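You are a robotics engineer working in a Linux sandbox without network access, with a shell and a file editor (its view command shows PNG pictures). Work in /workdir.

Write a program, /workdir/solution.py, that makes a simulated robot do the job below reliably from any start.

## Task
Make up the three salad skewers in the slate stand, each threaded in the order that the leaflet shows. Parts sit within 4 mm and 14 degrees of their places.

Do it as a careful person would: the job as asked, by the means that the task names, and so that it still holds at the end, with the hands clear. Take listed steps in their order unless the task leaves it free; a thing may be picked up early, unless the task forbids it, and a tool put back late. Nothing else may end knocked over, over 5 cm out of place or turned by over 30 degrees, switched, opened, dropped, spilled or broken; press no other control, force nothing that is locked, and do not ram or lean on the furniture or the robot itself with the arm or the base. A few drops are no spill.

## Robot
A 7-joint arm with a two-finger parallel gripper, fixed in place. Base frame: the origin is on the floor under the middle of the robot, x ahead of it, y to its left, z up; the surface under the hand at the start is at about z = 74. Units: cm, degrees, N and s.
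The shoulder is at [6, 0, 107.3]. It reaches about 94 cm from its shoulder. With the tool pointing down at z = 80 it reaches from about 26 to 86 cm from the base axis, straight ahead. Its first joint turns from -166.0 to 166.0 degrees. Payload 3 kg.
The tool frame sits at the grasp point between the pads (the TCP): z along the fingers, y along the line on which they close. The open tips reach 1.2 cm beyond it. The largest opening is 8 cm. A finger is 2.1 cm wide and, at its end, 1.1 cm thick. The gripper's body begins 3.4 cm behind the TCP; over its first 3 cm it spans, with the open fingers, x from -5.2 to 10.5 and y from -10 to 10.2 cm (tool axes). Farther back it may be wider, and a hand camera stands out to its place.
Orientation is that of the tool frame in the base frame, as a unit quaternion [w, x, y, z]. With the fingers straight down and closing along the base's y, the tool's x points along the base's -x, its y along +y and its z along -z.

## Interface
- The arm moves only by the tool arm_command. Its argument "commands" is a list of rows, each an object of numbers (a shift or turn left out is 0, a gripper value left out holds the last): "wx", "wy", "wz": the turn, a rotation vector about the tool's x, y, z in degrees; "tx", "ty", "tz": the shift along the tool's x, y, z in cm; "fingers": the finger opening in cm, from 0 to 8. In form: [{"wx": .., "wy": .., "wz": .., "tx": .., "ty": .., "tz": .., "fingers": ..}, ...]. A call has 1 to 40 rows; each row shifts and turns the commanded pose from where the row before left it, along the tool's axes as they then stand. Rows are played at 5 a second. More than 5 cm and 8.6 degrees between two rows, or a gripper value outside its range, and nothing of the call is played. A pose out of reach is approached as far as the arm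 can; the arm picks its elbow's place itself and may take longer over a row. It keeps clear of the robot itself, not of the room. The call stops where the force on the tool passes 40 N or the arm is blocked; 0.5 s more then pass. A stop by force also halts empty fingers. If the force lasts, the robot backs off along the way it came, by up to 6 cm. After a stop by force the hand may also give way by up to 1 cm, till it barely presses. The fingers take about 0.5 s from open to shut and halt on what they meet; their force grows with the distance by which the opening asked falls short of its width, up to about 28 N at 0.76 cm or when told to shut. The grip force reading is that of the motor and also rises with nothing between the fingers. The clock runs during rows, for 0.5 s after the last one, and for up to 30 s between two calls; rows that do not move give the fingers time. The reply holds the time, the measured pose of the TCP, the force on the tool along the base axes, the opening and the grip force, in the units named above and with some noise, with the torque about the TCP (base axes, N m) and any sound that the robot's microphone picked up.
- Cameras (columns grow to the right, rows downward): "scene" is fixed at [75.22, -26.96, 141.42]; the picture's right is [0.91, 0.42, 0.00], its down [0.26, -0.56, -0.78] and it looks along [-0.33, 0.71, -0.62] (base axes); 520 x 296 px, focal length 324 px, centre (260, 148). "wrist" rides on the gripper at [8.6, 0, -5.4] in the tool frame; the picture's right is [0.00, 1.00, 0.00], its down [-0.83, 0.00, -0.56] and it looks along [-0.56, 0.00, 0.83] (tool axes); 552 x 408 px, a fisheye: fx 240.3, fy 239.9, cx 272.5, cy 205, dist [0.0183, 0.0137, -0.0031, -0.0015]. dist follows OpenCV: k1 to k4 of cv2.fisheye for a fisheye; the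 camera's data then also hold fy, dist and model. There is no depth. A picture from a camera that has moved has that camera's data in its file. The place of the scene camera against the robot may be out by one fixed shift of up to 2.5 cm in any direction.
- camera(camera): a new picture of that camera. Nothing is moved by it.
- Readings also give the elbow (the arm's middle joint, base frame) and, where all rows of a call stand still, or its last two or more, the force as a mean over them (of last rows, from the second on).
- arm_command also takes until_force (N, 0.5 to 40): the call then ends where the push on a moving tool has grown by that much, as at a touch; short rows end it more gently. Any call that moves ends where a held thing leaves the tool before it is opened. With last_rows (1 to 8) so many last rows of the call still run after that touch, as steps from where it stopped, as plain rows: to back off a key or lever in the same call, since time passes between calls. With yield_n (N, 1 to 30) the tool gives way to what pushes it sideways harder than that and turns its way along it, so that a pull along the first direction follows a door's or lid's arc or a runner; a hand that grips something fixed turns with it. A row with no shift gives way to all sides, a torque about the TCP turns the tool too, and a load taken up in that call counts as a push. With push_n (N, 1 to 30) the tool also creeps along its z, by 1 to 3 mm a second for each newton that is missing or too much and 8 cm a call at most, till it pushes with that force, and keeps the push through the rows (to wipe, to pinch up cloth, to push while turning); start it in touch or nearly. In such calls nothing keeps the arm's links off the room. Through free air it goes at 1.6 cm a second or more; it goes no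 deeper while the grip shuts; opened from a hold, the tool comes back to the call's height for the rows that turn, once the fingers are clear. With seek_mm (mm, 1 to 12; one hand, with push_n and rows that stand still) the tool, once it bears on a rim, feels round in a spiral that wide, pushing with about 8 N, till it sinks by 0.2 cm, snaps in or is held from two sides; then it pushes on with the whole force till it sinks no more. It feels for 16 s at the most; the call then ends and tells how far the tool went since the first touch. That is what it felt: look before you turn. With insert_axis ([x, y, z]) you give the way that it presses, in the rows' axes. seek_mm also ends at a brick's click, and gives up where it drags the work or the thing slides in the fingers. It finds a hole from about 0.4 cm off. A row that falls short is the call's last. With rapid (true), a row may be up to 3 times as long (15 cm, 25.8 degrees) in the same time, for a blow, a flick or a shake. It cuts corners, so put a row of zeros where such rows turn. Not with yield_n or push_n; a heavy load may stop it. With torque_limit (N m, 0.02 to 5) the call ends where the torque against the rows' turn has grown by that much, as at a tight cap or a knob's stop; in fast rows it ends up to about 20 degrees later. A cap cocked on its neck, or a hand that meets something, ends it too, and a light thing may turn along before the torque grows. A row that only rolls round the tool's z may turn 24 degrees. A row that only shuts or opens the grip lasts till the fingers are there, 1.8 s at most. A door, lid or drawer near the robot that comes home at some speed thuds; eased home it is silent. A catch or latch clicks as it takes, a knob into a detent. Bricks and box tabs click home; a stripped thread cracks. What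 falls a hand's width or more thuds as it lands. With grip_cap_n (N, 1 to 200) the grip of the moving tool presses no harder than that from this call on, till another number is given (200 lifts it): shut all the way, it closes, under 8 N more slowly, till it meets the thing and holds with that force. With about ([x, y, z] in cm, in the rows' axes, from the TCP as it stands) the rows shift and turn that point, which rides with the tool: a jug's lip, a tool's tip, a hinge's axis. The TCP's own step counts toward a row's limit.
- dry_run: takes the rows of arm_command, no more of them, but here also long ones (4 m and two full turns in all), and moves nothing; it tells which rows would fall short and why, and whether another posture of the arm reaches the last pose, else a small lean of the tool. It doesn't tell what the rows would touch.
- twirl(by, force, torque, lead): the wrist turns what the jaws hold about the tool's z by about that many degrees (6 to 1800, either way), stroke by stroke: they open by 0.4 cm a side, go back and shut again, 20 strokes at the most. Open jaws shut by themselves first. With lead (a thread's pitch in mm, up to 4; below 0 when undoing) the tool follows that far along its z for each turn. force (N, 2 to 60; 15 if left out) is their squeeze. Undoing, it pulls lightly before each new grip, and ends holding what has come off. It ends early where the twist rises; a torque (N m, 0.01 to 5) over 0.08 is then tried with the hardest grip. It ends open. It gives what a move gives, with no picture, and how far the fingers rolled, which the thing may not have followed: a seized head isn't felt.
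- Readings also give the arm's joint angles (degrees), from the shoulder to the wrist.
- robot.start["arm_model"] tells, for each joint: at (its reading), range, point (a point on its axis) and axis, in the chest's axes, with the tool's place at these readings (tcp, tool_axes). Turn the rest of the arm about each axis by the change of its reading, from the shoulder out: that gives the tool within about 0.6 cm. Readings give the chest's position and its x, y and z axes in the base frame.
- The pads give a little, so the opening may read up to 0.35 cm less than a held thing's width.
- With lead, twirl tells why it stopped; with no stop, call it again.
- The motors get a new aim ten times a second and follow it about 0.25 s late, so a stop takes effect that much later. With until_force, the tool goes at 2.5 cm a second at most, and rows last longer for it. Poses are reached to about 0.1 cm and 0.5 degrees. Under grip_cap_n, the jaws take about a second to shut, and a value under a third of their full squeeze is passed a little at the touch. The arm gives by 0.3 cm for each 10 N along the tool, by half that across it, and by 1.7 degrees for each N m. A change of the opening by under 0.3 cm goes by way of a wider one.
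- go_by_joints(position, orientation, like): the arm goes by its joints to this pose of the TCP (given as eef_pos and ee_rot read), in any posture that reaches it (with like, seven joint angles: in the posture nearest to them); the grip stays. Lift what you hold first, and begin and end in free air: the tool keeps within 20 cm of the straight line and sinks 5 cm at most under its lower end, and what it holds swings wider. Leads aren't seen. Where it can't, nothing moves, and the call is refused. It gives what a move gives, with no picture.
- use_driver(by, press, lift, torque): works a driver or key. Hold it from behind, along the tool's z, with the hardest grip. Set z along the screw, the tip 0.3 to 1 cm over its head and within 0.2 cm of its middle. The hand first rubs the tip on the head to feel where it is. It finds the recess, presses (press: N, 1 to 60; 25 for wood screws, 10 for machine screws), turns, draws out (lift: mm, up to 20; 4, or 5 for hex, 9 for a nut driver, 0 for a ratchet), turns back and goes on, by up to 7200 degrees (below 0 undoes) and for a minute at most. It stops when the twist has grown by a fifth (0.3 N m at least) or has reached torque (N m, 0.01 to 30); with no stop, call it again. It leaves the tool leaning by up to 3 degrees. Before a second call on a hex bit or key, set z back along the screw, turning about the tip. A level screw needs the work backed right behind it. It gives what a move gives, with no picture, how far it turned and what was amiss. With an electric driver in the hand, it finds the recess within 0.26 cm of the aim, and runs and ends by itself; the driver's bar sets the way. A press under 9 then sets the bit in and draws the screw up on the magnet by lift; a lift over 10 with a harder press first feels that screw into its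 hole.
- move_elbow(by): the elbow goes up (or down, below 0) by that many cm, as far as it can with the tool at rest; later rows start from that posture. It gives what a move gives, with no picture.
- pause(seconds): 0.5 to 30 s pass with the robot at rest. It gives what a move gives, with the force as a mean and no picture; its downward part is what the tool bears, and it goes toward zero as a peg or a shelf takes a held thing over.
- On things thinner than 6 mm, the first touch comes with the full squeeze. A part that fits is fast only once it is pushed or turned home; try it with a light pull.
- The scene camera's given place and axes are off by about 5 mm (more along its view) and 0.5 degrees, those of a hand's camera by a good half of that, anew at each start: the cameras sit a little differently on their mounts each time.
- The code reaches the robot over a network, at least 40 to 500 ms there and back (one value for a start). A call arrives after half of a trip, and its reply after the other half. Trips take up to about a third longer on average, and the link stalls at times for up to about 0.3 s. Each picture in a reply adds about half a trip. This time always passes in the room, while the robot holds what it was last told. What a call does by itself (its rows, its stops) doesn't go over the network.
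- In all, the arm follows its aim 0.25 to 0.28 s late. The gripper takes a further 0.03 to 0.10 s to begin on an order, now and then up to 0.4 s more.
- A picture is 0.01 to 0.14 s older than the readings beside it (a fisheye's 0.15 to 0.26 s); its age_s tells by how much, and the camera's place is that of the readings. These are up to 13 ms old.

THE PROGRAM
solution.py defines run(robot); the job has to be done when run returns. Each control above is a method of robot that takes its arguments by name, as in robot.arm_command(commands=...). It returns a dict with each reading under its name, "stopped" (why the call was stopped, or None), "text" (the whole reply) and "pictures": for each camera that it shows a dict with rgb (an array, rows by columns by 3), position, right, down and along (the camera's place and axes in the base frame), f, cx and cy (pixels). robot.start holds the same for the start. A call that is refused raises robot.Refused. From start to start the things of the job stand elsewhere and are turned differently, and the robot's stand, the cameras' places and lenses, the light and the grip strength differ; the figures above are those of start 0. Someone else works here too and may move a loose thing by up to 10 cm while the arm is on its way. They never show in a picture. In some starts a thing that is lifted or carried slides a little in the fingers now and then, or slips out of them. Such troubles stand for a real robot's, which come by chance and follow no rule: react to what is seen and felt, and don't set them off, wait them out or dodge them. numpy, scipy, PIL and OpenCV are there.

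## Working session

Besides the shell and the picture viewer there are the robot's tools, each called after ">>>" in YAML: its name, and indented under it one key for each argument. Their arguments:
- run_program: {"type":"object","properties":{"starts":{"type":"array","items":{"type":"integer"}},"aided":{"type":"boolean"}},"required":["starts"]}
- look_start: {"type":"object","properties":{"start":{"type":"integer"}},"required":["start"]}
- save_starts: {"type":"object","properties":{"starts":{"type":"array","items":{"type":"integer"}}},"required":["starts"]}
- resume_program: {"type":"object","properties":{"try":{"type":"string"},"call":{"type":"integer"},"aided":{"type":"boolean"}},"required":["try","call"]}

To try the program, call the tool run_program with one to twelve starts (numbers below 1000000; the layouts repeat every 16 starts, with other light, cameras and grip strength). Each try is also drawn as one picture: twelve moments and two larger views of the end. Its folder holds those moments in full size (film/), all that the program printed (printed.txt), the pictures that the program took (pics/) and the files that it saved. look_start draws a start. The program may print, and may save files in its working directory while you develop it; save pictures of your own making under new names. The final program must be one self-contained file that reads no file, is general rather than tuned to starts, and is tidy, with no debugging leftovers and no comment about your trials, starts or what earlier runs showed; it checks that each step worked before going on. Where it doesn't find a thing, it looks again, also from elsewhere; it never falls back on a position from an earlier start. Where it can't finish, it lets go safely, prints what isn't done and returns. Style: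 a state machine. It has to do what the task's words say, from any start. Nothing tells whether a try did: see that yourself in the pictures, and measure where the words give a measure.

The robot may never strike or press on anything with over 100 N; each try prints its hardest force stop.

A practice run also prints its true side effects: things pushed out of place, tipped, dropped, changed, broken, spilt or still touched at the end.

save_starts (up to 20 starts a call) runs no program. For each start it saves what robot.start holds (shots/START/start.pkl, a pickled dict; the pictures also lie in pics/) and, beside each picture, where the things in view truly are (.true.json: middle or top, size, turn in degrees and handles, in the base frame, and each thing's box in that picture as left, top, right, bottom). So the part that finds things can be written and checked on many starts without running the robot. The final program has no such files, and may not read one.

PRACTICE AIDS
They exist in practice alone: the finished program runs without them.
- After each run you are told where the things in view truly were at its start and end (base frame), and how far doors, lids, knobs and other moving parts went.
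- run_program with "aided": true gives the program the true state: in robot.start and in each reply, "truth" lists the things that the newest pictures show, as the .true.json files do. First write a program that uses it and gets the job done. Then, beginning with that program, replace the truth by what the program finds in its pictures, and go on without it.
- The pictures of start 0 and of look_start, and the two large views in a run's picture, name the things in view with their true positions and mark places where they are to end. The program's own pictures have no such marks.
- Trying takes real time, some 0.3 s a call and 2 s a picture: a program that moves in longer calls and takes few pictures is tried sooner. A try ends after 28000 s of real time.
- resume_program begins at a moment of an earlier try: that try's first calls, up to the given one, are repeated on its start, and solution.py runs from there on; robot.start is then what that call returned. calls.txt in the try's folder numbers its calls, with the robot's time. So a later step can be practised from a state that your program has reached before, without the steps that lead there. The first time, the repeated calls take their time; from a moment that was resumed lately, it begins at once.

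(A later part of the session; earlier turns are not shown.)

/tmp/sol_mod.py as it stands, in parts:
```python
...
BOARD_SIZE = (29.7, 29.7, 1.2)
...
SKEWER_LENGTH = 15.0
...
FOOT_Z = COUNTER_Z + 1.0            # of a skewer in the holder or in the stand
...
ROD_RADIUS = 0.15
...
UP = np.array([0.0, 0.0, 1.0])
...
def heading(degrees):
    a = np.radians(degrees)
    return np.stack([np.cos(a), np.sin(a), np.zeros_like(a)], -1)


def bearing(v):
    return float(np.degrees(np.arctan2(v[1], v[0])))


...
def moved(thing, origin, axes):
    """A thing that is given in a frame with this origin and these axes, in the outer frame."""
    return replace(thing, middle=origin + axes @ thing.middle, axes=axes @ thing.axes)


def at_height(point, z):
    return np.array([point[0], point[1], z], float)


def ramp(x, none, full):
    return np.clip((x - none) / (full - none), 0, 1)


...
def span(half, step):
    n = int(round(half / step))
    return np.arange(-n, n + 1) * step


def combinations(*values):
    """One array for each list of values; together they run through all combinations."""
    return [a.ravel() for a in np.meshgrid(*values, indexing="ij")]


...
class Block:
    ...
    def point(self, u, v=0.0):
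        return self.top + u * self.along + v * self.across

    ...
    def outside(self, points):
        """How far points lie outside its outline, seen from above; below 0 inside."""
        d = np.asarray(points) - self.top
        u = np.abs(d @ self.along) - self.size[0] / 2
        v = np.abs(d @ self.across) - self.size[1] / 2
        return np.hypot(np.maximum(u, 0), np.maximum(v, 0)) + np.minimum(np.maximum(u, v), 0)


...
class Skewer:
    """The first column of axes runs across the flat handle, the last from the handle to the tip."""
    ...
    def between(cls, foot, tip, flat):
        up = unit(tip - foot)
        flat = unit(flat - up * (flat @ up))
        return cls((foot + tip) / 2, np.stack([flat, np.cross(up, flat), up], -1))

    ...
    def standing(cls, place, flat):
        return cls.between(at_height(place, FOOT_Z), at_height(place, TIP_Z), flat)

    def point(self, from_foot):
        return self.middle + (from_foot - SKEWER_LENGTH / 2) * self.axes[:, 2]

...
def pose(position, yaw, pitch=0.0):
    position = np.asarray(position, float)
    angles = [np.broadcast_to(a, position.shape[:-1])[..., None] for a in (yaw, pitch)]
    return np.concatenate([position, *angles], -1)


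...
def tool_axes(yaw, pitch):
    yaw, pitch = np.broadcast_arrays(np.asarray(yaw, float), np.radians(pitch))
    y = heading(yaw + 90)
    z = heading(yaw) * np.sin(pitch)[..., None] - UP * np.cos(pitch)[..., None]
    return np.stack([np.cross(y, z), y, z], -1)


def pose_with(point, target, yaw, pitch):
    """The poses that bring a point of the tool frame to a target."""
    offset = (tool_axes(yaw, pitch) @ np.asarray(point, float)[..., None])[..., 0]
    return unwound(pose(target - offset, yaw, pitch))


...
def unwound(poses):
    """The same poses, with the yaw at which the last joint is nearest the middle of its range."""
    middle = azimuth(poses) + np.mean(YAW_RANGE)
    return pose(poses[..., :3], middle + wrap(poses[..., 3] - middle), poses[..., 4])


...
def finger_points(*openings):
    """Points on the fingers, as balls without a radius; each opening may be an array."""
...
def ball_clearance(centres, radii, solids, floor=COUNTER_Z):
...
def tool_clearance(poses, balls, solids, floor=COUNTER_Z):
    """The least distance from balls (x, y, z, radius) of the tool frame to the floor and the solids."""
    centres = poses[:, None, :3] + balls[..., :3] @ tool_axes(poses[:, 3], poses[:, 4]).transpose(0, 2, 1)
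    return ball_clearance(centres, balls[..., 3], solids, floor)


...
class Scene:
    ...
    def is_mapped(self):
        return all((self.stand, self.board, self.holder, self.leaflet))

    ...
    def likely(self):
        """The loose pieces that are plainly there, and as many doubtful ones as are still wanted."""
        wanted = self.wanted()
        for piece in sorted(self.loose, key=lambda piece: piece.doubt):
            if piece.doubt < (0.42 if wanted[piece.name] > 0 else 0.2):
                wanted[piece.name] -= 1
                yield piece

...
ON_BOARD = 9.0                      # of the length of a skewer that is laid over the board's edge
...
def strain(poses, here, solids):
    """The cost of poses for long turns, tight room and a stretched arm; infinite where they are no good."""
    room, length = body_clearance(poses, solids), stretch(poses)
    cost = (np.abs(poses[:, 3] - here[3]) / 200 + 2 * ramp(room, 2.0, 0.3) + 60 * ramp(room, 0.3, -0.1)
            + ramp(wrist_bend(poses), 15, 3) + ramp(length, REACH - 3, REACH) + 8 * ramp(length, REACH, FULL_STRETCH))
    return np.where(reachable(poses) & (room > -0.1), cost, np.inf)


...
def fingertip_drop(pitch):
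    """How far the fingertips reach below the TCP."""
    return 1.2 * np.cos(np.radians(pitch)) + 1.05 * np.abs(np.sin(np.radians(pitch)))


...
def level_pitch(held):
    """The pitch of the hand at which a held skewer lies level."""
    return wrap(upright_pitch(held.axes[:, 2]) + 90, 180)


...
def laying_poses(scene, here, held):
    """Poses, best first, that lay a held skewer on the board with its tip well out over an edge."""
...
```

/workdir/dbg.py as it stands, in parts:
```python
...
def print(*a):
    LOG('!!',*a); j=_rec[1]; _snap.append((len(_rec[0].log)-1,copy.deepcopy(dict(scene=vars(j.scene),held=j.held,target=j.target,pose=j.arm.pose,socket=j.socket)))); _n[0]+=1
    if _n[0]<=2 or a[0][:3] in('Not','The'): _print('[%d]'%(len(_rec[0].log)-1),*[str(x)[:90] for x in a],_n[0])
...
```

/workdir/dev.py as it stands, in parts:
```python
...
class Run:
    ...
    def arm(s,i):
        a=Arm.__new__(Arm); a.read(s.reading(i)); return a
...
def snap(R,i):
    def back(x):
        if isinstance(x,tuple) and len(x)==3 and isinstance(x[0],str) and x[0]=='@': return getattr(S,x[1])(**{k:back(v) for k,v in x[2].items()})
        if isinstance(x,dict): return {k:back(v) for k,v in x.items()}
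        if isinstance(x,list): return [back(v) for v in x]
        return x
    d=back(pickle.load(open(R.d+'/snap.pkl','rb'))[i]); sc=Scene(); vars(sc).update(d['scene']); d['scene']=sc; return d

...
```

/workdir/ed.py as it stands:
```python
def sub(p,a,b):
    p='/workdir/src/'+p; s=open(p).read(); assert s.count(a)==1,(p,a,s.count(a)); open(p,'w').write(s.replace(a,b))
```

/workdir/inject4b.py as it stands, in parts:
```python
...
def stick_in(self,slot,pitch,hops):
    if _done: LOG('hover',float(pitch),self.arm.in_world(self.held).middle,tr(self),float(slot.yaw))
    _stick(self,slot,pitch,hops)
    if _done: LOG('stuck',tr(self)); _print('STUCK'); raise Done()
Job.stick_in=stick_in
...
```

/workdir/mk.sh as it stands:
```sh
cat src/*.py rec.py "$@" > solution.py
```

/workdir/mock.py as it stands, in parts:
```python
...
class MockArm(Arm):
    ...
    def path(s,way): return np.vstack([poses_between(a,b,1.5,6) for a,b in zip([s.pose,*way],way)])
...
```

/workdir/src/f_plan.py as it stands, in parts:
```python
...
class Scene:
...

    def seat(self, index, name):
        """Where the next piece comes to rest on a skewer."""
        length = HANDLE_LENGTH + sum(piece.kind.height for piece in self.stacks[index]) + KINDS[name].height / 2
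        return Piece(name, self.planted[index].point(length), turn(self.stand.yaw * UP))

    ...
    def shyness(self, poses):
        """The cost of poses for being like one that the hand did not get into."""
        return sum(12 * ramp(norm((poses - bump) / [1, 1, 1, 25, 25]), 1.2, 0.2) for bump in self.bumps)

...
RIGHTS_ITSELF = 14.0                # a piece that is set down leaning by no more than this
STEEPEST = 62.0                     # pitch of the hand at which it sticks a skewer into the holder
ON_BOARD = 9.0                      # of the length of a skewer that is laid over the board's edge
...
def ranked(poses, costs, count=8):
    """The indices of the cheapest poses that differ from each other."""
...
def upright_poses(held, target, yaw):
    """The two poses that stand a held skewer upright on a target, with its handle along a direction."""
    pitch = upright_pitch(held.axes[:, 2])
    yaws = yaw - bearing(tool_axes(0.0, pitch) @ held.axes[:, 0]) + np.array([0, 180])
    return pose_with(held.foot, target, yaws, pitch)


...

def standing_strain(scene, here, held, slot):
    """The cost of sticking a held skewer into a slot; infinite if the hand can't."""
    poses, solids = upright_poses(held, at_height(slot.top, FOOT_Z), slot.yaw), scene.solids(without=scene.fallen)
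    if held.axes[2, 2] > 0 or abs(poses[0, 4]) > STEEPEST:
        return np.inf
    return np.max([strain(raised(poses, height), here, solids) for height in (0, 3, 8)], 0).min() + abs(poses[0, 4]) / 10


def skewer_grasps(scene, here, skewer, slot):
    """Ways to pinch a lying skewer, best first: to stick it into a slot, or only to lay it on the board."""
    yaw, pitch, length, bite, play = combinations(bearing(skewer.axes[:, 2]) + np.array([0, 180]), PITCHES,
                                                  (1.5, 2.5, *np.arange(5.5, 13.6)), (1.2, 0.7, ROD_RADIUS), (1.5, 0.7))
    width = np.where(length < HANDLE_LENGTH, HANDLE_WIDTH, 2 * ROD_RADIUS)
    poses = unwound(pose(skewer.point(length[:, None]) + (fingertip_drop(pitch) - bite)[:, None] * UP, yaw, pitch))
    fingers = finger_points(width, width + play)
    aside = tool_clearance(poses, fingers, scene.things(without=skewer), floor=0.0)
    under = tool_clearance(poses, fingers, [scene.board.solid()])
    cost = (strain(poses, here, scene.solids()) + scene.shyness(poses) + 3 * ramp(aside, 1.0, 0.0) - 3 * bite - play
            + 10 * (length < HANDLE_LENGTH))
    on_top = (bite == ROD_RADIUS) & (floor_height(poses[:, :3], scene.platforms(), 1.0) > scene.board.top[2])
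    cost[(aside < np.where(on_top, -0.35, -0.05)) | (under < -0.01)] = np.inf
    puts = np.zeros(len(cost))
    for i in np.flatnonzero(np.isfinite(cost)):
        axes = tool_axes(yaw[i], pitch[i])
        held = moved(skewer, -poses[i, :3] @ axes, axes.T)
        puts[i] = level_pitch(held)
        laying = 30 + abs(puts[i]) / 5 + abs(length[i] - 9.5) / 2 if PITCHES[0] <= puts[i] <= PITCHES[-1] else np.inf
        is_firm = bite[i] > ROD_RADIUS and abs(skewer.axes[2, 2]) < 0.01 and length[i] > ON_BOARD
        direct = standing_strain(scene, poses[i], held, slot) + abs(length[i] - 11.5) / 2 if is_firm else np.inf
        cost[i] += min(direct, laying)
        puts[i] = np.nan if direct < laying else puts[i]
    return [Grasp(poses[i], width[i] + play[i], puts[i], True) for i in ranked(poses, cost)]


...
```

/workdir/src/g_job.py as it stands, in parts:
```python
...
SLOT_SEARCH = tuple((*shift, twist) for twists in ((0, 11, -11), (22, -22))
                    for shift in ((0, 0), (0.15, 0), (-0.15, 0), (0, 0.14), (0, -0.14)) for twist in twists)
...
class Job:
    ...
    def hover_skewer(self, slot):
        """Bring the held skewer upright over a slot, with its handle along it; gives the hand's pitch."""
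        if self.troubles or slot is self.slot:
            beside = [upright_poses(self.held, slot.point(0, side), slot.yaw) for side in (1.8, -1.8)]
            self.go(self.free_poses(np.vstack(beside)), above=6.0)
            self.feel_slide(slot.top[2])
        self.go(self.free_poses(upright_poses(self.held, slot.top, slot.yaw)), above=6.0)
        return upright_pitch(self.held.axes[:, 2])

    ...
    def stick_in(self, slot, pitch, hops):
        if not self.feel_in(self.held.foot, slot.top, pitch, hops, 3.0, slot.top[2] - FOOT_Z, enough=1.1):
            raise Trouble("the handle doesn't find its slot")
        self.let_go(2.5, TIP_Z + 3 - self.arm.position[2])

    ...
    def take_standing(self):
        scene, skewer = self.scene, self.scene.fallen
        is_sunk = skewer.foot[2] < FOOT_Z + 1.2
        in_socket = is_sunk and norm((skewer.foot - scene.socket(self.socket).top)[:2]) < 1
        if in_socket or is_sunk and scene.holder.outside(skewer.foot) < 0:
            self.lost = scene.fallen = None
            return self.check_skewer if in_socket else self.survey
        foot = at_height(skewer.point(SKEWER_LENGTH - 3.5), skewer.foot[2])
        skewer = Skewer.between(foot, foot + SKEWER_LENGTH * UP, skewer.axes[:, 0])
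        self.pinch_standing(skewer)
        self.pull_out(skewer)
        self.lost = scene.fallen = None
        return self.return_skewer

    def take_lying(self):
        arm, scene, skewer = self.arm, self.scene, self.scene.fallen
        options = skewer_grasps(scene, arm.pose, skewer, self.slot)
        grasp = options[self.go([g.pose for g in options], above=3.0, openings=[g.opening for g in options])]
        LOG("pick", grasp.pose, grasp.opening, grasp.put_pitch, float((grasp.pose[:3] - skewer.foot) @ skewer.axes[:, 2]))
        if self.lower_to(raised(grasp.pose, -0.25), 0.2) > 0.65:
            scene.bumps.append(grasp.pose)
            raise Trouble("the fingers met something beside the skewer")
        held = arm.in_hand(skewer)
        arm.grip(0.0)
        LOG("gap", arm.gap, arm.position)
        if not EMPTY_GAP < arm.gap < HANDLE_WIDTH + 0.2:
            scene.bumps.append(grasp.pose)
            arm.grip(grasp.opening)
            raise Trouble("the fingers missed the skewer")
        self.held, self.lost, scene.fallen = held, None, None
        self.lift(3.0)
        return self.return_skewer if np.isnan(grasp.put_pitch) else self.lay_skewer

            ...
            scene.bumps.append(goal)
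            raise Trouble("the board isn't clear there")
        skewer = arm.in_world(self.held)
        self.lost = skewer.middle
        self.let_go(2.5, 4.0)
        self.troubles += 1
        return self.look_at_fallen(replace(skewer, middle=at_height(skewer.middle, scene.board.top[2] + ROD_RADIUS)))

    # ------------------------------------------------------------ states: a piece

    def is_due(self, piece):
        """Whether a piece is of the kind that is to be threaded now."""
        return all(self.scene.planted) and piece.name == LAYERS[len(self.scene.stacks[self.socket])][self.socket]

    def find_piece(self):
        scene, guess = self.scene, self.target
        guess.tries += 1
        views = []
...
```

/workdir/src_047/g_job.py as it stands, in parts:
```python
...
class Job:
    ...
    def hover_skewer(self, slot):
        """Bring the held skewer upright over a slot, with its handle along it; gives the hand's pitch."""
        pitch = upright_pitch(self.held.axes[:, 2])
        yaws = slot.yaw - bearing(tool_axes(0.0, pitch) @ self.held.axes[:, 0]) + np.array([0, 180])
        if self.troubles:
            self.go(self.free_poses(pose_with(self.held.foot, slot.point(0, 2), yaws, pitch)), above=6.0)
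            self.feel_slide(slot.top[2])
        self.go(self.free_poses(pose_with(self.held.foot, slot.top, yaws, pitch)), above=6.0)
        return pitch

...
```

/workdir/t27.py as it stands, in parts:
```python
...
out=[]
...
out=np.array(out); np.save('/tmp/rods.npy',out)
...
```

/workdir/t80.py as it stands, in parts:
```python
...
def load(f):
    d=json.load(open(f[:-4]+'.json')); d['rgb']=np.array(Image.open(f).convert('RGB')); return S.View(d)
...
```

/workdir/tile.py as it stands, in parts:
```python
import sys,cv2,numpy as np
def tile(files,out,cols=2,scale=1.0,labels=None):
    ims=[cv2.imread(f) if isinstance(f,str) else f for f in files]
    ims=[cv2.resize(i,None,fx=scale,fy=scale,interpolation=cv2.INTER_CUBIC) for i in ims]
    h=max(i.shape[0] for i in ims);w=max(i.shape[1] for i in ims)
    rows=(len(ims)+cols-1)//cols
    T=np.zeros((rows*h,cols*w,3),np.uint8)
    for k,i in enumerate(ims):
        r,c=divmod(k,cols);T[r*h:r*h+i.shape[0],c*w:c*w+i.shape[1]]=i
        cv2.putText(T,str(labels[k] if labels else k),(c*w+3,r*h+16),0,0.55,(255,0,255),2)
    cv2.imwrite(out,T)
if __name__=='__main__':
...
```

```bash
cd /workdir; cp -r src src_049b; python3 - <<'E'
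from ed import sub
sub('f_plan.py','''    def seat(self, index, name):''','''    def vacant(self):
        """The sockets without a skewer."""
        return [index for index, skewer in enumerate(self.planted) if not skewer]

    def seat(self, index, name):''')
sub('f_plan.py','''def standing_strain(scene, here, held, slot):
    """The cost of sticking a held skewer into a slot; infinite if the hand can't."""
    poses, solids = upright_poses(held, at_height(slot.top, FOOT_Z), slot.yaw), scene.solids(without=scene.fallen)
''','''def planting_strain(scene, here, held, index):
    """The cost of sticking a held skewer into a socket; infinite if the hand can't."""
    poses = upright_poses(held, at_height(scene.socket(index).top, FOOT_Z), scene.stand.yaw)
    solids = scene.solids(without=scene.fallen)
''')
sub('f_plan.py','''def skewer_grasps(scene, here, skewer, slot):
    """Ways to pinch a lying skewer, best first: to stick it into a slot, or only to lay it on the board."""''','''def skewer_grasps(scene, here, skewer):
    """Ways to pinch a lying skewer, best first: to stick it into a socket, or only to lay it on the board."""''')
sub('f_plan.py','''        direct = standing_strain(scene, poses[i], held, slot) + abs(length[i] - 11.5) / 2 if is_firm else np.inf
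''','''        strains = [planting_strain(scene, poses[i], held, index) for index in scene.vacant() if is_firm]
        direct = min(strains, default=np.inf) + abs(length[i] - 11.5) / 2
''')
sub('f_plan.py','''at which it sticks a skewer into the holder''','''at which it sticks a skewer into a socket''')
sub('g_job.py','''skewer_grasps(scene, arm.pose, skewer, self.slot)''','''skewer_grasps(scene, arm.pose, skewer)''')
sub('g_job.py','''        return self.return_skewer if np.isnan(grasp.put_pitch) else self.lay_skewer''','''        return self.replant_skewer if np.isnan(grasp.put_pitch) else self.lay_skewer''')
sub('g_job.py','''        self.lost = scene.fallen = None
        return self.return_skewer
''','''        self.lost = scene.fallen = None
        return self.replant_skewer
''')
sub('g_job.py','''    # ------------------------------------------------------------ states: a piece
''','''    def replant_skewer(self):
        """Any vacant socket will do: the one at which the slanted hand has most room."""
        scene = self.scene
        self.socket = min(scene.vacant(), key=lambda index: planting_strain(scene, self.arm.pose, self.held, index))
        socket = scene.socket(self.socket)
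        self.stick_in(socket, self.hover_skewer(socket), SLOT_SEARCH)
        return self.check_skewer

    # ------------------------------------------------------------ states: a piece
''')
sub('g_job.py','''        if self.troubles or slot is self.slot:''','''        if self.troubles:''')
E
grep -n "None in scene.planted\|planted.index(None)" src/*.py; cat t92.py; cat dev.py | head -80; cat t88x.py
```

```text
src/g_job.py:219:        if None in scene.planted:
src/g_job.py:255:        if self.lost is not None and None in scene.planted and (self.troubles < 4 or not scene.spare):
src/g_job.py:263:        if None in scene.planted:
src/g_job.py:264:            self.socket = scene.planted.index(None)
from dev import *
from t88x import slot_of
import time
for n,i in ((585,144),(586,154)):
    R=Run(f'049_start{n}'); d=snap(R,i); sc=d['scene']; s=sc.fallen; t0=time.time()
    G=skewer_grasps(sc,d['pose'],s,slot_of(sc)); print(n,time.time()-t0)
    for g in G[:3]: print('  ',g,(g.pose[:3]-s.foot)@s.axes[:,2])
for n in (576,579,583,577,578,581):
    R=Run(f'049_start{n}'); i0=[i for i,l in R.lines if l.startswith('!!')][0]; d=snap(R,i0); sc=d['scene']
    q=[nums(l) for i,l in R.lines if l.startswith('near')][0]
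    s=Skewer.between(q[:3]-7.5*q[3:],q[:3]+7.5*q[3:],np.cross(UP,q[3:])); sc.fallen=s; t0=time.time()
    G=skewer_grasps(sc,d['pose'],s,slot_of(sc)); g=G[0]; print(n,'%.1f'%(time.time()-t0),g,(g.pose[:3]-s.foot)@s.axes[:,2])
    if np.isnan(g.put_pitch): continue
    ax=tool_axes(*g.pose[3:]); held=moved(s,-g.pose[:3]@ax,ax.T); sc.fallen=None
    P=laying_poses(sc,g.pose,held); p=P[0]; s=moved(held,p[:3],tool_axes(*p[3:])); print('   lay',len(P),p,s.middle,s.axes[:,2])
    s=Skewer.between(at_height(s.foot,75.35),at_height(s.tip,75.35),s.axes[:,0]); sc.fallen=s
    g=skewer_grasps(sc,p,s,slot_of(sc))[0]; print('   ',g,(g.pose[:3]-s.foot)@s.axes[:,2])
import sys,glob,json,pickle,os
_src=''.join(open(f).read() for f in sorted(glob.glob('/workdir/src/*.py')))
open('/tmp/sol_mod.py','w').write(_src); sys.path.insert(0,'/tmp')
import sol_mod as S
from sol_mod import *
from tile import tile
np.set_printoptions(precision=2,suppress=True,linewidth=170)
def loadview(path,mount=None):
    p=json.load(open(path.replace('.png','.json')));p['rgb']=cv2.imread(path)[...,::-1].copy();return View(p,mount)
def bgr(I): return np.clip(I[...,::-1],0,255).astype(np.uint8).copy()
def dataset(s):
    d=pickle.load(open('/workdir/cache.pkl','rb'))[s]
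    return [loadview(f,d['mount']) for f in d['files'][1:]],Block(d['top'],d['yaw'],STAND_SIZE),d['truth']
def closeups():
    out=[]
    for d in sorted(glob.glob('/workdir/runs/011_*')+glob.glob('/workdir/runs/012_*')):
        m=pickle.load(open(d+'/meta.pkl','rb')); L=pickle.load(open(d+'/log.pkl','rb'))
        T=[t for n,k,rep in L for t in rep.get('truth') or []]
        names=dict(zip([i for i,l in enumerate(L) if l[0] in('start','camera')],sorted(glob.glob(d+'/pi[cx]*/*_wrist.png'),key=lambda f:int(os.path.basename(f).split('_')[0]))))
        blocks=[Block(t,y,s) for (t,y),s in zip(m['blocks'],(STAND_SIZE,BOARD_SIZE,HOLDER_SIZE))]
        if d.endswith('start5'): blocks[1].top=blocks[1].top+4.2*blocks[1].across
        for name,c,files in m['meta']:
            t=min((t for t in T if name in t['name']),key=lambda t:norm(np.array(t['centre'])-c))
            if norm(np.array(t['centre'])-c)>2: t=None
            out.append(dict(dir=d,name=name,c=c,files=[names[f] for f in files],truth=t,mount=m['mount'],blocks=blocks))
    return out
def draw_piece(w,p,edge=None,half=45,size=210):
    u,v=w.project(p.middle).astype(int); I=np.pad(w.rgb,((60,60),(60,60),(0,0)))[v-half+60:v+half+60,u-half+60:u+half+60]
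    if p.name=='olive': I=255*(I/255)**.6
    k=size/(2*half); I=cv2.resize(bgr(I),(size,size),interpolation=cv2.INTER_CUBIC); f=lambda q:((q-[u-half,v-half]+.5)*k-.5)
    cv2.polylines(I,[(cv2.convexHull(f(w.project(p.surface())).astype(np.float32))*16).astype(np.int32)],True,(255,255,0),1,cv2.LINE_AA,4)
    m,n,fc=facing_end(w,p); cv2.circle(I,tuple((f(w.project(m))*16).astype(int)),30,(255,0,255),-1,cv2.LINE_AA,4)
    if edge is not None:
        for e in edge: cv2.circle(I,tuple(f(e).round().astype(int)),1,(0,0,0),-1)
    return I
def sheet(ims,cols,path='/workdir/v/o.png'):
    ims=list(ims)
    while len(ims)%cols: ims.append(ims[0]*0)
    cv2.imwrite(path,np.vstack([np.hstack(ims[i:i+cols]) for i in range(0,len(ims),cols)]))
import re
class Run:
    def __init__(s,d):
        if not os.path.isdir(d): d=sorted(glob.glob(f'/workdir/runs/{d}'))[-1]
        s.d=d; s.L=pickle.load(open(d+'/log.pkl','rb')); m=pickle.load(open(d+'/meta.pkl','rb')); s.mount=m['mount']
        s.stand,s.board,s.holder=[b and Block(*b,z) for b,z in zip(m['blocks'],(STAND_SIZE,BOARD_SIZE,HOLDER_SIZE))]
        idx=[i for i,l in enumerate(s.L) if l[0]=='start' or l[0]=='camera' and l[1]['camera']=='wrist']
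        s.files=dict(zip(idx,sorted(glob.glob(d+'/pi[cx]*/*_wrist.png'),key=lambda f:int(os.path.basename(f).split('_')[0]))))
        s.lines=[(int(re.match(r'\[(\d+)',l).group(1)),l.split('] ',1)[1].strip()) for l in open(d+'/dbg.txt') if l.startswith('[')]
    def reading(s,i):
        while 'eef_pos' not in s.L[i][2]: i-=1
        return s.L[i][2]
    def arm(s,i):
        a=Arm.__new__(Arm); a.read(s.reading(i)); return a
    def pic(s,i,back=0):
        return [k for k in s.files if k<=i][-1-back]
    def view(s,i,back=0):
        k=s.pic(i,back); v=loadview(s.files[k],s.mount); v.gap=s.reading(k)['finger_gap']; return v
    def truth(s,i):
        while not s.L[i][2].get('truth'): i-=1
        return s.L[i][2]['truth']
    def near(s,i,name,p):
        T=[t for t in s.truth(i) if name in t['name']]
        return min(T,key=lambda t:norm(np.array(t['centre'])-p)) if T else None
def nums(t): return np.array([float(x) for x in re.findall(r'-?\d+\.\d*|nan',t)])

def snap(R,i):
    def back(x):
        if isinstance(x,tuple) and len(x)==3 and isinstance(x[0],str) and x[0]=='@': return getattr(S,x[1])(**{k:back(v) for k,v in x[2].items()})
        if isinstance(x,dict): return {k:back(v) for k,v in x.items()}
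        if isinstance(x,list): return [back(v) for v in x]
        return x
    d=back(pickle.load(open(R.d+'/snap.pkl','rb'))[i]); sc=Scene(); vars(sc).update(d['scene']); d['scene']=sc; return d

class Coll(Run):
    def __init__(s,d):
        Run.__init__(s,d); s.meta=pickle.load(open(s.d+'/collect.pkl','rb')); s.n=int(s.d.split('start')[1])
        s.scene=sc=Scene(); sc.stand,sc.board,sc.holder=s.stand,s.board,s.holder; sc.leaflet=s.meta['leaflet'] and Solid(*s.meta['leaflet'])
        s.P=[]
        for n,k,rep in s.L:
            for t in rep.get('truth') or []:
from dev import *
import time
def slot_of(sc):
    ks=[sc.holder.point(k*HOLDER_PITCH) for k in (-1,0,1)]
    return replace(sc.holder,top=min(ks,key=lambda p:norm(p-SHOULDER)))
```

```bash
cd /workdir; sed -n 1,110p src/a_base.py; grep -n "class Skewer" -A60 src/d_fine.py; grep -n "def measure_held_skewer" -A40 src/d_fine.py
```

```text
"""Make up three salad skewers in the slate stand, in the order of the leaflet.

Units are cm, degrees and N, in the robot's base frame.
"""
import collections
import contextlib
import copy
import functools
import itertools
from dataclasses import dataclass, field, replace

import cv2
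import numpy as np
from scipy import ndimage
from scipy.optimize import least_squares
from scipy.spatial.transform import Rotation

# The leaflet: steps 3 to 7, each from the left skewer to the right one.
LAYERS = (
    ("cucumber", "carrot", "cheese"),
    ("cheese", "tomato", "olive"),
    ("tomato", "cucumber", "carrot"),
    ("carrot", "olive", "cucumber"),
    ("olive", "cheese", "tomato"),
)

COUNTER_Z = 74.0
STAND_SIZE = (24.8, 7.8, 3.2)
PLATE_SIZE = (2.8, 1.6)
PLATE_HEIGHT = 3.3
SOCKET_PITCH = 8.0
BOARD_SIZE = (29.7, 29.7, 1.2)
HOLDER_SIZE = (14.0, 6.0, 3.4)
HOLDER_PITCH = 4.5
LEAFLET_SIZE = (42.0, 30.0)
LEAFLET_LEAN = 30.0
PANEL_SIZE = (18.3, 5.8)            # the leaflet's black view from above
PANEL_PLACE = (10.0, -10.5)         # from the leaflet's middle
PANEL_Z = COUNTER_Z + 4.4
SKEWER_LENGTH = 15.0
HANDLE_LENGTH, HANDLE_WIDTH = 4.0, 1.2
FOOT_Z = COUNTER_Z + 1.0            # of a skewer in the holder or in the stand
TIP_Z = FOOT_Z + SKEWER_LENGTH
ROD_RADIUS = 0.15
ROD_FACETS = 11.25 * np.array([-1, 1, 15, 17])      # from the handle's faces to the nearest flats of the 16-sided rod

UP = np.array([0.0, 0.0, 1.0])


# ---------------------------------------------------------------- geometry

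def unit(v):
    v = np.asarray(v, float)
    return v / (np.linalg.norm(v, axis=-1, keepdims=True) + 1e-12)


def norm(v):
    return np.linalg.norm(v, axis=-1)


def heading(degrees):
    a = np.radians(degrees)
    return np.stack([np.cos(a), np.sin(a), np.zeros_like(a)], -1)


def bearing(v):
    return float(np.degrees(np.arctan2(v[1], v[0])))


def wrap(angle, period=360.0):
    return (angle + period / 2) % period - period / 2


def turn(rotation_vector_degrees):
    return Rotation.from_rotvec(np.radians(rotation_vector_degrees)).as_matrix()


def moved(thing, origin, axes):
    """A thing that is given in a frame with this origin and these axes, in the outer frame."""
    return replace(thing, middle=origin + axes @ thing.middle, axes=axes @ thing.axes)


def at_height(point, z):
    return np.array([point[0], point[1], z], float)


def ramp(x, none, full):
    return np.clip((x - none) / (full - none), 0, 1)


def grid(us, vs):
    u, v = np.meshgrid(us, vs)
    return u[..., None], v[..., None]


def span(half, step):
    n = int(round(half / step))
    return np.arange(-n, n + 1) * step


def combinations(*values):
    """One array for each list of values; together they run through all combinations."""
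    return [a.ravel() for a in np.meshgrid(*values, indexing="ij")]


def best_on_grid(score, guess, halves, steps, rivals=8):
    """The values with the highest score(values, fineness): a coarse grid, then finer ones around its peaks."""
    def scores_around(middle, halves, fineness):
        tries = middle + np.stack(combinations(*map(span, halves, steps * fineness)), -1)
        parts = np.array_split(tries, len(tries) // 2000 + 1)
248:class Skewer:
249-    """The first column of axes runs across the flat handle, the last from the handle to the tip."""
250-    middle: np.ndarray
251-    axes: np.ndarray
252-
253-    @classmethod
254-    def between(cls, foot, tip, flat):
255-        up = unit(tip - foot)
256-        flat = unit(flat - up * (flat @ up))
257-        return cls((foot + tip) / 2, np.stack([flat, np.cross(up, flat), up], -1))
258-
259-    @classmethod
260-    def standing(cls, place, flat):
261-        return cls.between(at_height(place, FOOT_Z), at_height(place, TIP_Z), flat)
262-
263-    def point(self, from_foot):
264-        return self.middle + (from_foot - SKEWER_LENGTH / 2) * self.axes[:, 2]
265-
266-    @property
267-    def foot(self):
268-        return self.point(0.0)
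269-
270-    @property
271-    def tip(self):
272-        return self.point(SKEWER_LENGTH)
273-
274-    @property
275-    def is_upright(self):
276-        return self.axes[2, 2] > 0.97
277-
278-    def solid(self, radius=0.3):
279-        return Solid(self.middle, self.axes, np.array([radius, radius, SKEWER_LENGTH / 2]))
280-
281-    def balls(self):
282-        """The room that it needs when carried, also if it slides down in the fingers."""
283-        return np.array([np.r_[self.point(length), 0.7] for length in np.arange(-1.5, SKEWER_LENGTH)])
284-
285-
286-def rod_likeness(strip, radius):
287-    """For each pixel: how much an upright bar around it differs from both sides and has an edge on each."""
288-    def beside(image, shift):
289-        return np.roll(image, -shift, 1), np.roll(image, shift, 1)
290-
291-    differs = np.minimum(*(norm(strip - side) for side in beside(strip, radius + 8)))
292-    edge = np.tanh(norm(ndimage.gaussian_filter(strip, (1.5, 1.5, 0), order=(0, 1, 0))) / 1.5)
293-    edged = np.mean(beside(edge, radius), 0) - np.mean(beside(edge, radius + 8), 0)
294-    return (ndimage.uniform_filter1d(np.tanh(differs / 20), 2 * radius + 1, axis=1) + edged) / 2
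295-
296-
297-def rod_offsets(view, skewer, bare_from, screens):
298-    """A direction across the view, and how far that way the rod's foot and tip lie; None if no rod shows."""
299-    cell = 0.025
300-    side = unit(np.cross(skewer.axes[:, 2], view.origin - skewer.tip))
301-    lengths = np.arange(bare_from, SKEWER_LENGTH - 0.7, 0.1)
302-    line = skewer.point(lengths[:, None])
303-    seen = view.shows(line)
304-    for screen in screens:
305-        seen &= ~screen.hides(line, view.origin)
306-    if seen.sum() < 10:
307-        return None
308-    across = span(1.8, cell)
341:def measure_held_skewer(view, skewer):
342-    """A held skewer as a view in the tool's frame shows it; None if it doesn't."""
343-    found = rod_offsets(view, skewer, 0.5, ())
344-    if not found:
345-        return None
346-    side, offsets = found
347-    return replace(skewer, middle=skewer.middle + offsets.mean() * side)
```

```bash
cd /workdir; cat > t94.py <<'E'
from dev import *
import time
seen=set()
for d in sorted(glob.glob('runs/04[89]_*')+glob.glob('runs/04[1-6]_*')+glob.glob('runs/040_*')):
    n=int(d.split('start')[1])%16
    if n in seen or not os.path.exists(d+'/snap.pkl'): continue
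    R=Run(d); keys=sorted(pickle.load(open(d+'/snap.pkl','rb'))); 
    sn=[snap(R,k) for k in keys[:4]]; sn=[x for x in sn if x['scene'].is_mapped() and len(x['scene'].loose)>10]
    if not sn: continue
    seen.add(n); sc=sn[0]['scene']; sc.fallen=None; out=[]; t0=time.time()
    for k in range(3):
        sc.planted=[Skewer.standing(sc.socket(i).top,sc.stand.along) if i<k else None for i in range(3)]
        sc.spare=[Skewer.standing(sc.holder.point(j*4.5),sc.holder.along) for j in (-1,0,1)][:2-k]
        p0=-20; ax=tool_axes(0.,p0)
        s=Skewer.between(np.array([-9.5,0,-1.3]),np.array([5.5,0,-1.3]),heading(90)); held=moved(s,np.zeros(3),ax.T); sc.fallen=None
        here=pose(at_height(sc.stand.top,85),sc.stand.yaw+90)
        P=laying_poses(sc,here,held)
        if not len(P): out.append('no lay'); continue
        p=P[0]; s=moved(held,p[:3],tool_axes(*p[3:])); s=Skewer.between(at_height(s.foot,75.35),at_height(s.tip,75.35),s.axes[:,0]); sc.fallen=s
        G=skewer_grasps(sc,p,s)
        if not G: out.append('no grasp'); continue
        g=G[0]; ax=tool_axes(*g.pose[3:]); h=moved(s,-g.pose[:3]@ax,ax.T)
        out.append('p%3.0f put%4.0f L%4.1f %s'%(g.pose[4],g.put_pitch,(g.pose[:3]-s.foot)@s.axes[:,2],np.round([min(planting_strain(sc,g.pose,h,i),99) for i in sc.vacant()])))
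    print(n,' | '.join(out),'%.0fs'%(time.time()-t0))
E
python3 t94.py
```

```text
2 p-45 put nan L11.5 [6. 6. 6.] | p-45 put nan L11.5 [7. 6.] | p-30 put nan L11.5 [8.] 27s
15 p-40 put nan L13.5 [6. 6. 6.] | p-40 put nan L13.5 [7. 6.] | p-40 put nan L12.5 [7.] 22s
3 p-45 put nan L11.5 [99.  7.  6.] | p-45 put nan L11.5 [8. 6.] | p-45 put nan L13.5 [6.] 21s
11 no lay | no lay | no lay 1s
4 p-45 put nan L11.5 [6. 6. 6.] | p-45 put nan L11.5 [7. 6.] | p-30 put nan L11.5 [8.] 28s
6 p-45 put nan L11.5 [10.  6.  6.] | p-45 put nan L11.5 [7. 6.] | p-30 put nan L11.5 [8.] 33s
0 p-45 put nan L11.5 [7. 6. 6.] | p-45 put nan L11.5 [7. 6.] | p-40 put nan L12.5 [7.] 30s
1 p-50 put nan L11.5 [99.  8.  5.] | p-50 put nan L11.5 [8. 5.] | p-50 put nan L13.5 [6.] 32s
5 p-45 put nan L11.5 [6. 6. 6.] | p-45 put nan L11.5 [7. 6.] | p-30 put nan L11.5 [8.] 26s
7 p-40 put nan L11.5 [6. 6. 6.] | p-40 put nan L11.5 [7. 6.] | p-35 put nan L13.5 [7.] 29s
8 p-35 put nan L11.5 [7. 7. 7.] | p-35 put nan L11.5 [8. 7.] | p-35 put nan L11.5 [8.] 22s
9 p-40 put nan L11.5 [11.  7.  6.] | p-40 put nan L11.5 [8. 6.] | p-40 put nan L12.5 [7.] 30s
13 p-45 put nan L11.5 [99.  6.  6.] | p-45 put nan L11.5 [7. 6.] | p-30 put nan L11.5 [8.] 24s
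14 p-45 put nan L11.5 [7. 6. 6.] | p-45 put nan L11.5 [7. 6.] | p-30 put nan L11.5 [8.] 22s
10 p-45 put nan L11.5 [12.  6.  6.] | p-45 put nan L11.5 [8. 6.] | p-40 put nan L12.5 [7.] 32s
```

```bash
cd /workdir; cat > t95.py <<'E'
from dev import *
for d in sorted(glob.glob('runs/04[89]_*')+glob.glob('runs/04[1-6]_*')+glob.glob('runs/040_*')):
    n=int(d.split('start')[1])%16
    if n!=11 or not os.path.exists(d+'/snap.pkl'): continue
    R=Run(d); keys=sorted(pickle.load(open(d+'/snap.pkl','rb'))); 
    sn=[snap(R,k) for k in keys[:4]]; sn=[x for x in sn if x['scene'].is_mapped() and len(x['scene'].loose)>10]
    if sn: break
scene=sn[0]['scene']; print(d,scene.board,scene.stand); print([(p.name[:3],p.middle.round()) for p in scene.likely()])
for p0 in (-50,-40,-20,0,20):
    ax=tool_axes(0.,p0)
    s=Skewer.between(np.array([-9.5,0,-1.3]),np.array([5.5,0,-1.3]),heading(90)); held=moved(s,np.zeros(3),ax.T)
    here=pose(at_height(scene.stand.top,85),scene.stand.yaw+90)
    board, pitch = scene.board, level_pitch(held)
    edge, shift, slant = combinations(board.yaw + np.arange(0, 360, 90), span(12, 2.0), span(45, 15.0))
    rims = board.top + BOARD_SIZE[0] / 2 * heading(edge) + shift[:, None] * heading(edge + 90) + ROD_RADIUS * UP
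    out = heading(edge + slant)
    poses = pose_with(held.point(ON_BOARD), rims, edge + slant - bearing(tool_axes(0.0, pitch) @ held.axes[:, 2]), pitch)
    poses[:, 2] = np.maximum(poses[:, 2], board.top[2] + fingertip_drop(pitch))
    line = rims[:, None] + (np.arange(SKEWER_LENGTH + 1) - ON_BOARD)[:, None] * out[:, None]
    regrasps = unwound(pose(rims + 2.5 * out + 0.4 * UP, edge + slant, -45))
    things, solids = scene.things(), scene.solids()
    room = np.min([ball_clearance(line, 0.6, things, floor=0.0)]+ [tool_clearance(grips, finger_points(3.0), things, floor=0.0) for grips in (poses, regrasps)], 0)
    a,b=np.isfinite(strain(poses,here,solids)),np.isfinite(strain(regrasps,here,solids)); c=room>.5
    print(p0,[[int(x[edge==e].sum()) for x in (a,b,c,a&b,b&c,a&b&c)] for e in np.unique(edge)],np.unique(edge), len(laying_poses(scene,here,held)))
E
python3 t95.py
```

```text
runs/043_start491 Block(top=array([58.25, 40.12, 75.2 ]), yaw=np.float64(-44.82922772671796), size=(29.7, 29.7, 1.2)) Block(top=array([31.8 , 60.  , 77.41]), yaw=np.float64(-44.82922772671796), size=(24.8, 7.8, 3.2))
[('cuc', array([44., 40., 76.])), ('tom', array([51., 40., 76.])), ('cuc', array([50., 28., 76.])), ('tom', array([51., 60., 75.])), ('car', array([68., 30., 76.])), ('car', array([60., 54., 76.])), ('oli', array([55., 32., 76.])), ('cuc', array([63., 43., 76.])), ('tom', array([68., 20., 75.])), ('che', array([60., 27., 76.])), ('oli', array([75., 34., 75.])), ('car', array([60., 16., 75.])), ('oli', array([78., 44., 75.])), ('che', array([51., 48., 76.])), ('che', array([53., 53., 76.]))]
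-50 [[15, 9, 4, 3, 0, 0], [0, 0, 34, 0, 0, 0], [0, 0, 2, 0, 0, 0], [0, 0, 18, 0, 0, 0]] [-44.83  45.17 135.17 225.17] 0
-40 [[36, 9, 4, 7, 0, 0], [0, 0, 34, 0, 0, 0], [5, 0, 2, 0, 0, 0], [0, 0, 18, 0, 0, 0]] [-44.83  45.17 135.17 225.17] 0
-20 [[50, 9, 4, 7, 0, 0], [0, 0, 33, 0, 0, 0], [55, 0, 3, 0, 0, 0], [0, 0, 18, 0, 0, 0]] [-44.83  45.17 135.17 225.17] 0
0 [[60, 9, 4, 7, 0, 0], [0, 0, 34, 0, 0, 0], [84, 0, 3, 0, 0, 0], [41, 0, 18, 0, 0, 0]] [-44.83  45.17 135.17 225.17] 0
20 [[60, 9, 4, 7, 0, 0], [84, 0, 34, 0, 0, 0], [78, 0, 3, 0, 0, 0], [35, 0, 18, 0, 0, 0]] [-44.83  45.17 135.17 225.17] 0
```

```bash
cd /workdir; python3 - <<'E'
from ed import sub
sub('f_plan.py','''    regrasps = unwound(pose(rims + 2.5 * out + 0.4 * UP, edge + slant, -45))
    things, solids = scene.things(), scene.solids()
    room = np.min([ball_clearance(line, 0.6, things, floor=0.0)]
                  + [tool_clearance(grips, finger_points(3.0), things, floor=0.0) for grips in (poses, regrasps)], 0)
    cost = (strain(poses, here, solids) + 2 * strain(regrasps, here, solids) + 6 * ramp(room, 2.5, 0.5)
            + np.abs(slant) / 30 + scene.shyness(poses))
    cost[(room < 0.5) | (board.outside(line[:, 0]) > -1)] = np.inf
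    return poses[ranked(poses, cost)]''','''    things, solids = scene.things(), scene.solids()

    def effort(grips):
        room = tool_clearance(grips, finger_points(3.0), things, floor=0.0)
        return np.where(room > 0.3, strain(grips, here, solids) + 3 * ramp(room, 2.5, 0.3), np.inf)

    regrasps = [effort(unwound(pose(rims + 2.5 * out + 0.4 * UP, edge + slant + turned, steep))) + extra
                for turned, steep, extra in ((0, -45, 0), (0, -30, 2), (180, 30, 2))]
    room = ball_clearance(line, 0.6, things, floor=0.0)
    cost = effort(poses) + 2 * np.min(regrasps, 0) + 6 * ramp(room, 2.5, 0.3) + np.abs(slant) / 30 + scene.shyness(poses)
    cost[(room < 0.3) | (board.outside(line[:, 0]) > -1)] = np.inf
    return poses[ranked(poses, cost)]''')
E
python3 t95.py | tail -5; sed -i 's/if n in seen or/if n not in (11,8,3) or n in seen or/' t94.py; python3 t94.py
```

```text
-50 [[15, 9, 4, 3, 0, 0], [0, 0, 34, 0, 0, 0], [0, 0, 2, 0, 0, 0], [0, 0, 18, 0, 0, 0]] [-44.83  45.17 135.17 225.17] 0
-40 [[36, 9, 4, 7, 0, 0], [0, 0, 34, 0, 0, 0], [5, 0, 2, 0, 0, 0], [0, 0, 18, 0, 0, 0]] [-44.83  45.17 135.17 225.17] 0
-20 [[50, 9, 4, 7, 0, 0], [0, 0, 33, 0, 0, 0], [55, 0, 3, 0, 0, 0], [0, 0, 18, 0, 0, 0]] [-44.83  45.17 135.17 225.17] 0
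0 [[60, 9, 4, 7, 0, 0], [0, 0, 34, 0, 0, 0], [84, 0, 3, 0, 0, 0], [41, 0, 18, 0, 0, 0]] [-44.83  45.17 135.17 225.17] 0
20 [[60, 9, 4, 7, 0, 0], [84, 0, 34, 0, 0, 0], [78, 0, 3, 0, 0, 0], [35, 0, 18, 0, 0, 0]] [-44.83  45.17 135.17 225.17] 0
3 p-45 put nan L11.5 [99.  7.  6.] | p-45 put nan L11.5 [8. 6.] | p-45 put nan L13.5 [6.] 32s
11 no lay | no lay | no lay 3s
8 p-35 put nan L11.5 [7. 7. 7.] | p-35 put nan L11.5 [8. 7.] | p-35 put nan L11.5 [8.] 33s
```

```bash
cd /workdir; sed -i "s/if _done: LOG('stuck',tr(self)); _print('STUCK'); raise Done()/if _done: LOG('stuck',tr(self)); _print('STUCK')/" inject4b.py; sh mk.sh dbg.py inject4.py inject4b.py; python3 -c "import solution"; cat dbg.py rec.py | head -80
```

```text
np.set_printoptions(precision=2,suppress=True,linewidth=200)
_n=[0]; _lines=[]; _rec=[None,None]; _snap=[]
def LOG(*a):
    r=_rec[0]
    _lines.append('[%d p%d] '%(len(r.log)-1,sum(l[0]=='camera' for l in r.log))+' '.join('%.2f'%x if isinstance(x,float) else str(x) for x in a))
_print=print
def print(*a):
    LOG('!!',*a); j=_rec[1]; _snap.append((len(_rec[0].log)-1,copy.deepcopy(dict(scene=vars(j.scene),held=j.held,target=j.target,pose=j.arm.pose,socket=j.socket)))); _n[0]+=1
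    if _n[0]<=2 or a[0][:3] in('Not','The'): _print('[%d]'%(len(_rec[0].log)-1),*[str(x)[:90] for x in a],_n[0])
def run(robot):
    import traceback
    robot=Recorder(robot); _rec[0]=robot
    job=Job(robot); _rec[1]=job
    try: job.run()
    except Exception: _print(traceback.format_exc()[-1500:])
    open('dbg.txt','w').write('\n'.join(_lines)+'\n'); robot.save()
    sc=job.scene
    def plain(x):
        if isinstance(x,(Piece,Skewer,Block,Solid)): return ('@',type(x).__name__,{k:plain(v) for k,v in vars(x).items()})
        if isinstance(x,dict): return {k:plain(v) for k,v in x.items()}
        if isinstance(x,list): return [plain(v) for v in x]
        return x
    _pickle.dump({i:plain(d) for i,d in _snap},open('snap.pkl','wb'))
    _pickle.dump(dict(mount=job.arm.mount,blocks=[b and (b.top,b.yaw) for b in (sc.stand,sc.board,sc.holder)]),open('meta.pkl','wb'))


import pickle as _pickle
class Recorder:
    def __init__(s, robot):
        s._r=robot; s.start=robot.start; s.Refused=robot.Refused; s.log=[('start',{},s._strip(robot.start))]; s.truth=robot.start.get('truth'); s.last=robot.start
    def _strip(s,rep):
        return dict(rep)
    def __getattr__(s,name):
        f=getattr(s._r,name)
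        def call(**k):
            rep=f(**k); s.log.append((name,k,s._strip(rep))); s.last=rep
            if rep.get('truth') is not None: s.truth=rep['truth']
            return rep
        return call
    def save(s):
        out=[]
        for n,k,rep in s.log:
            rep=dict(rep); rep['pictures']={c:{a:b for a,b in p.items() if a!='rgb'} for c,p in (rep.get('pictures') or {}).items()}
            out.append((n,k,rep))
        _pickle.dump(out,open('log.pkl','wb'))
```

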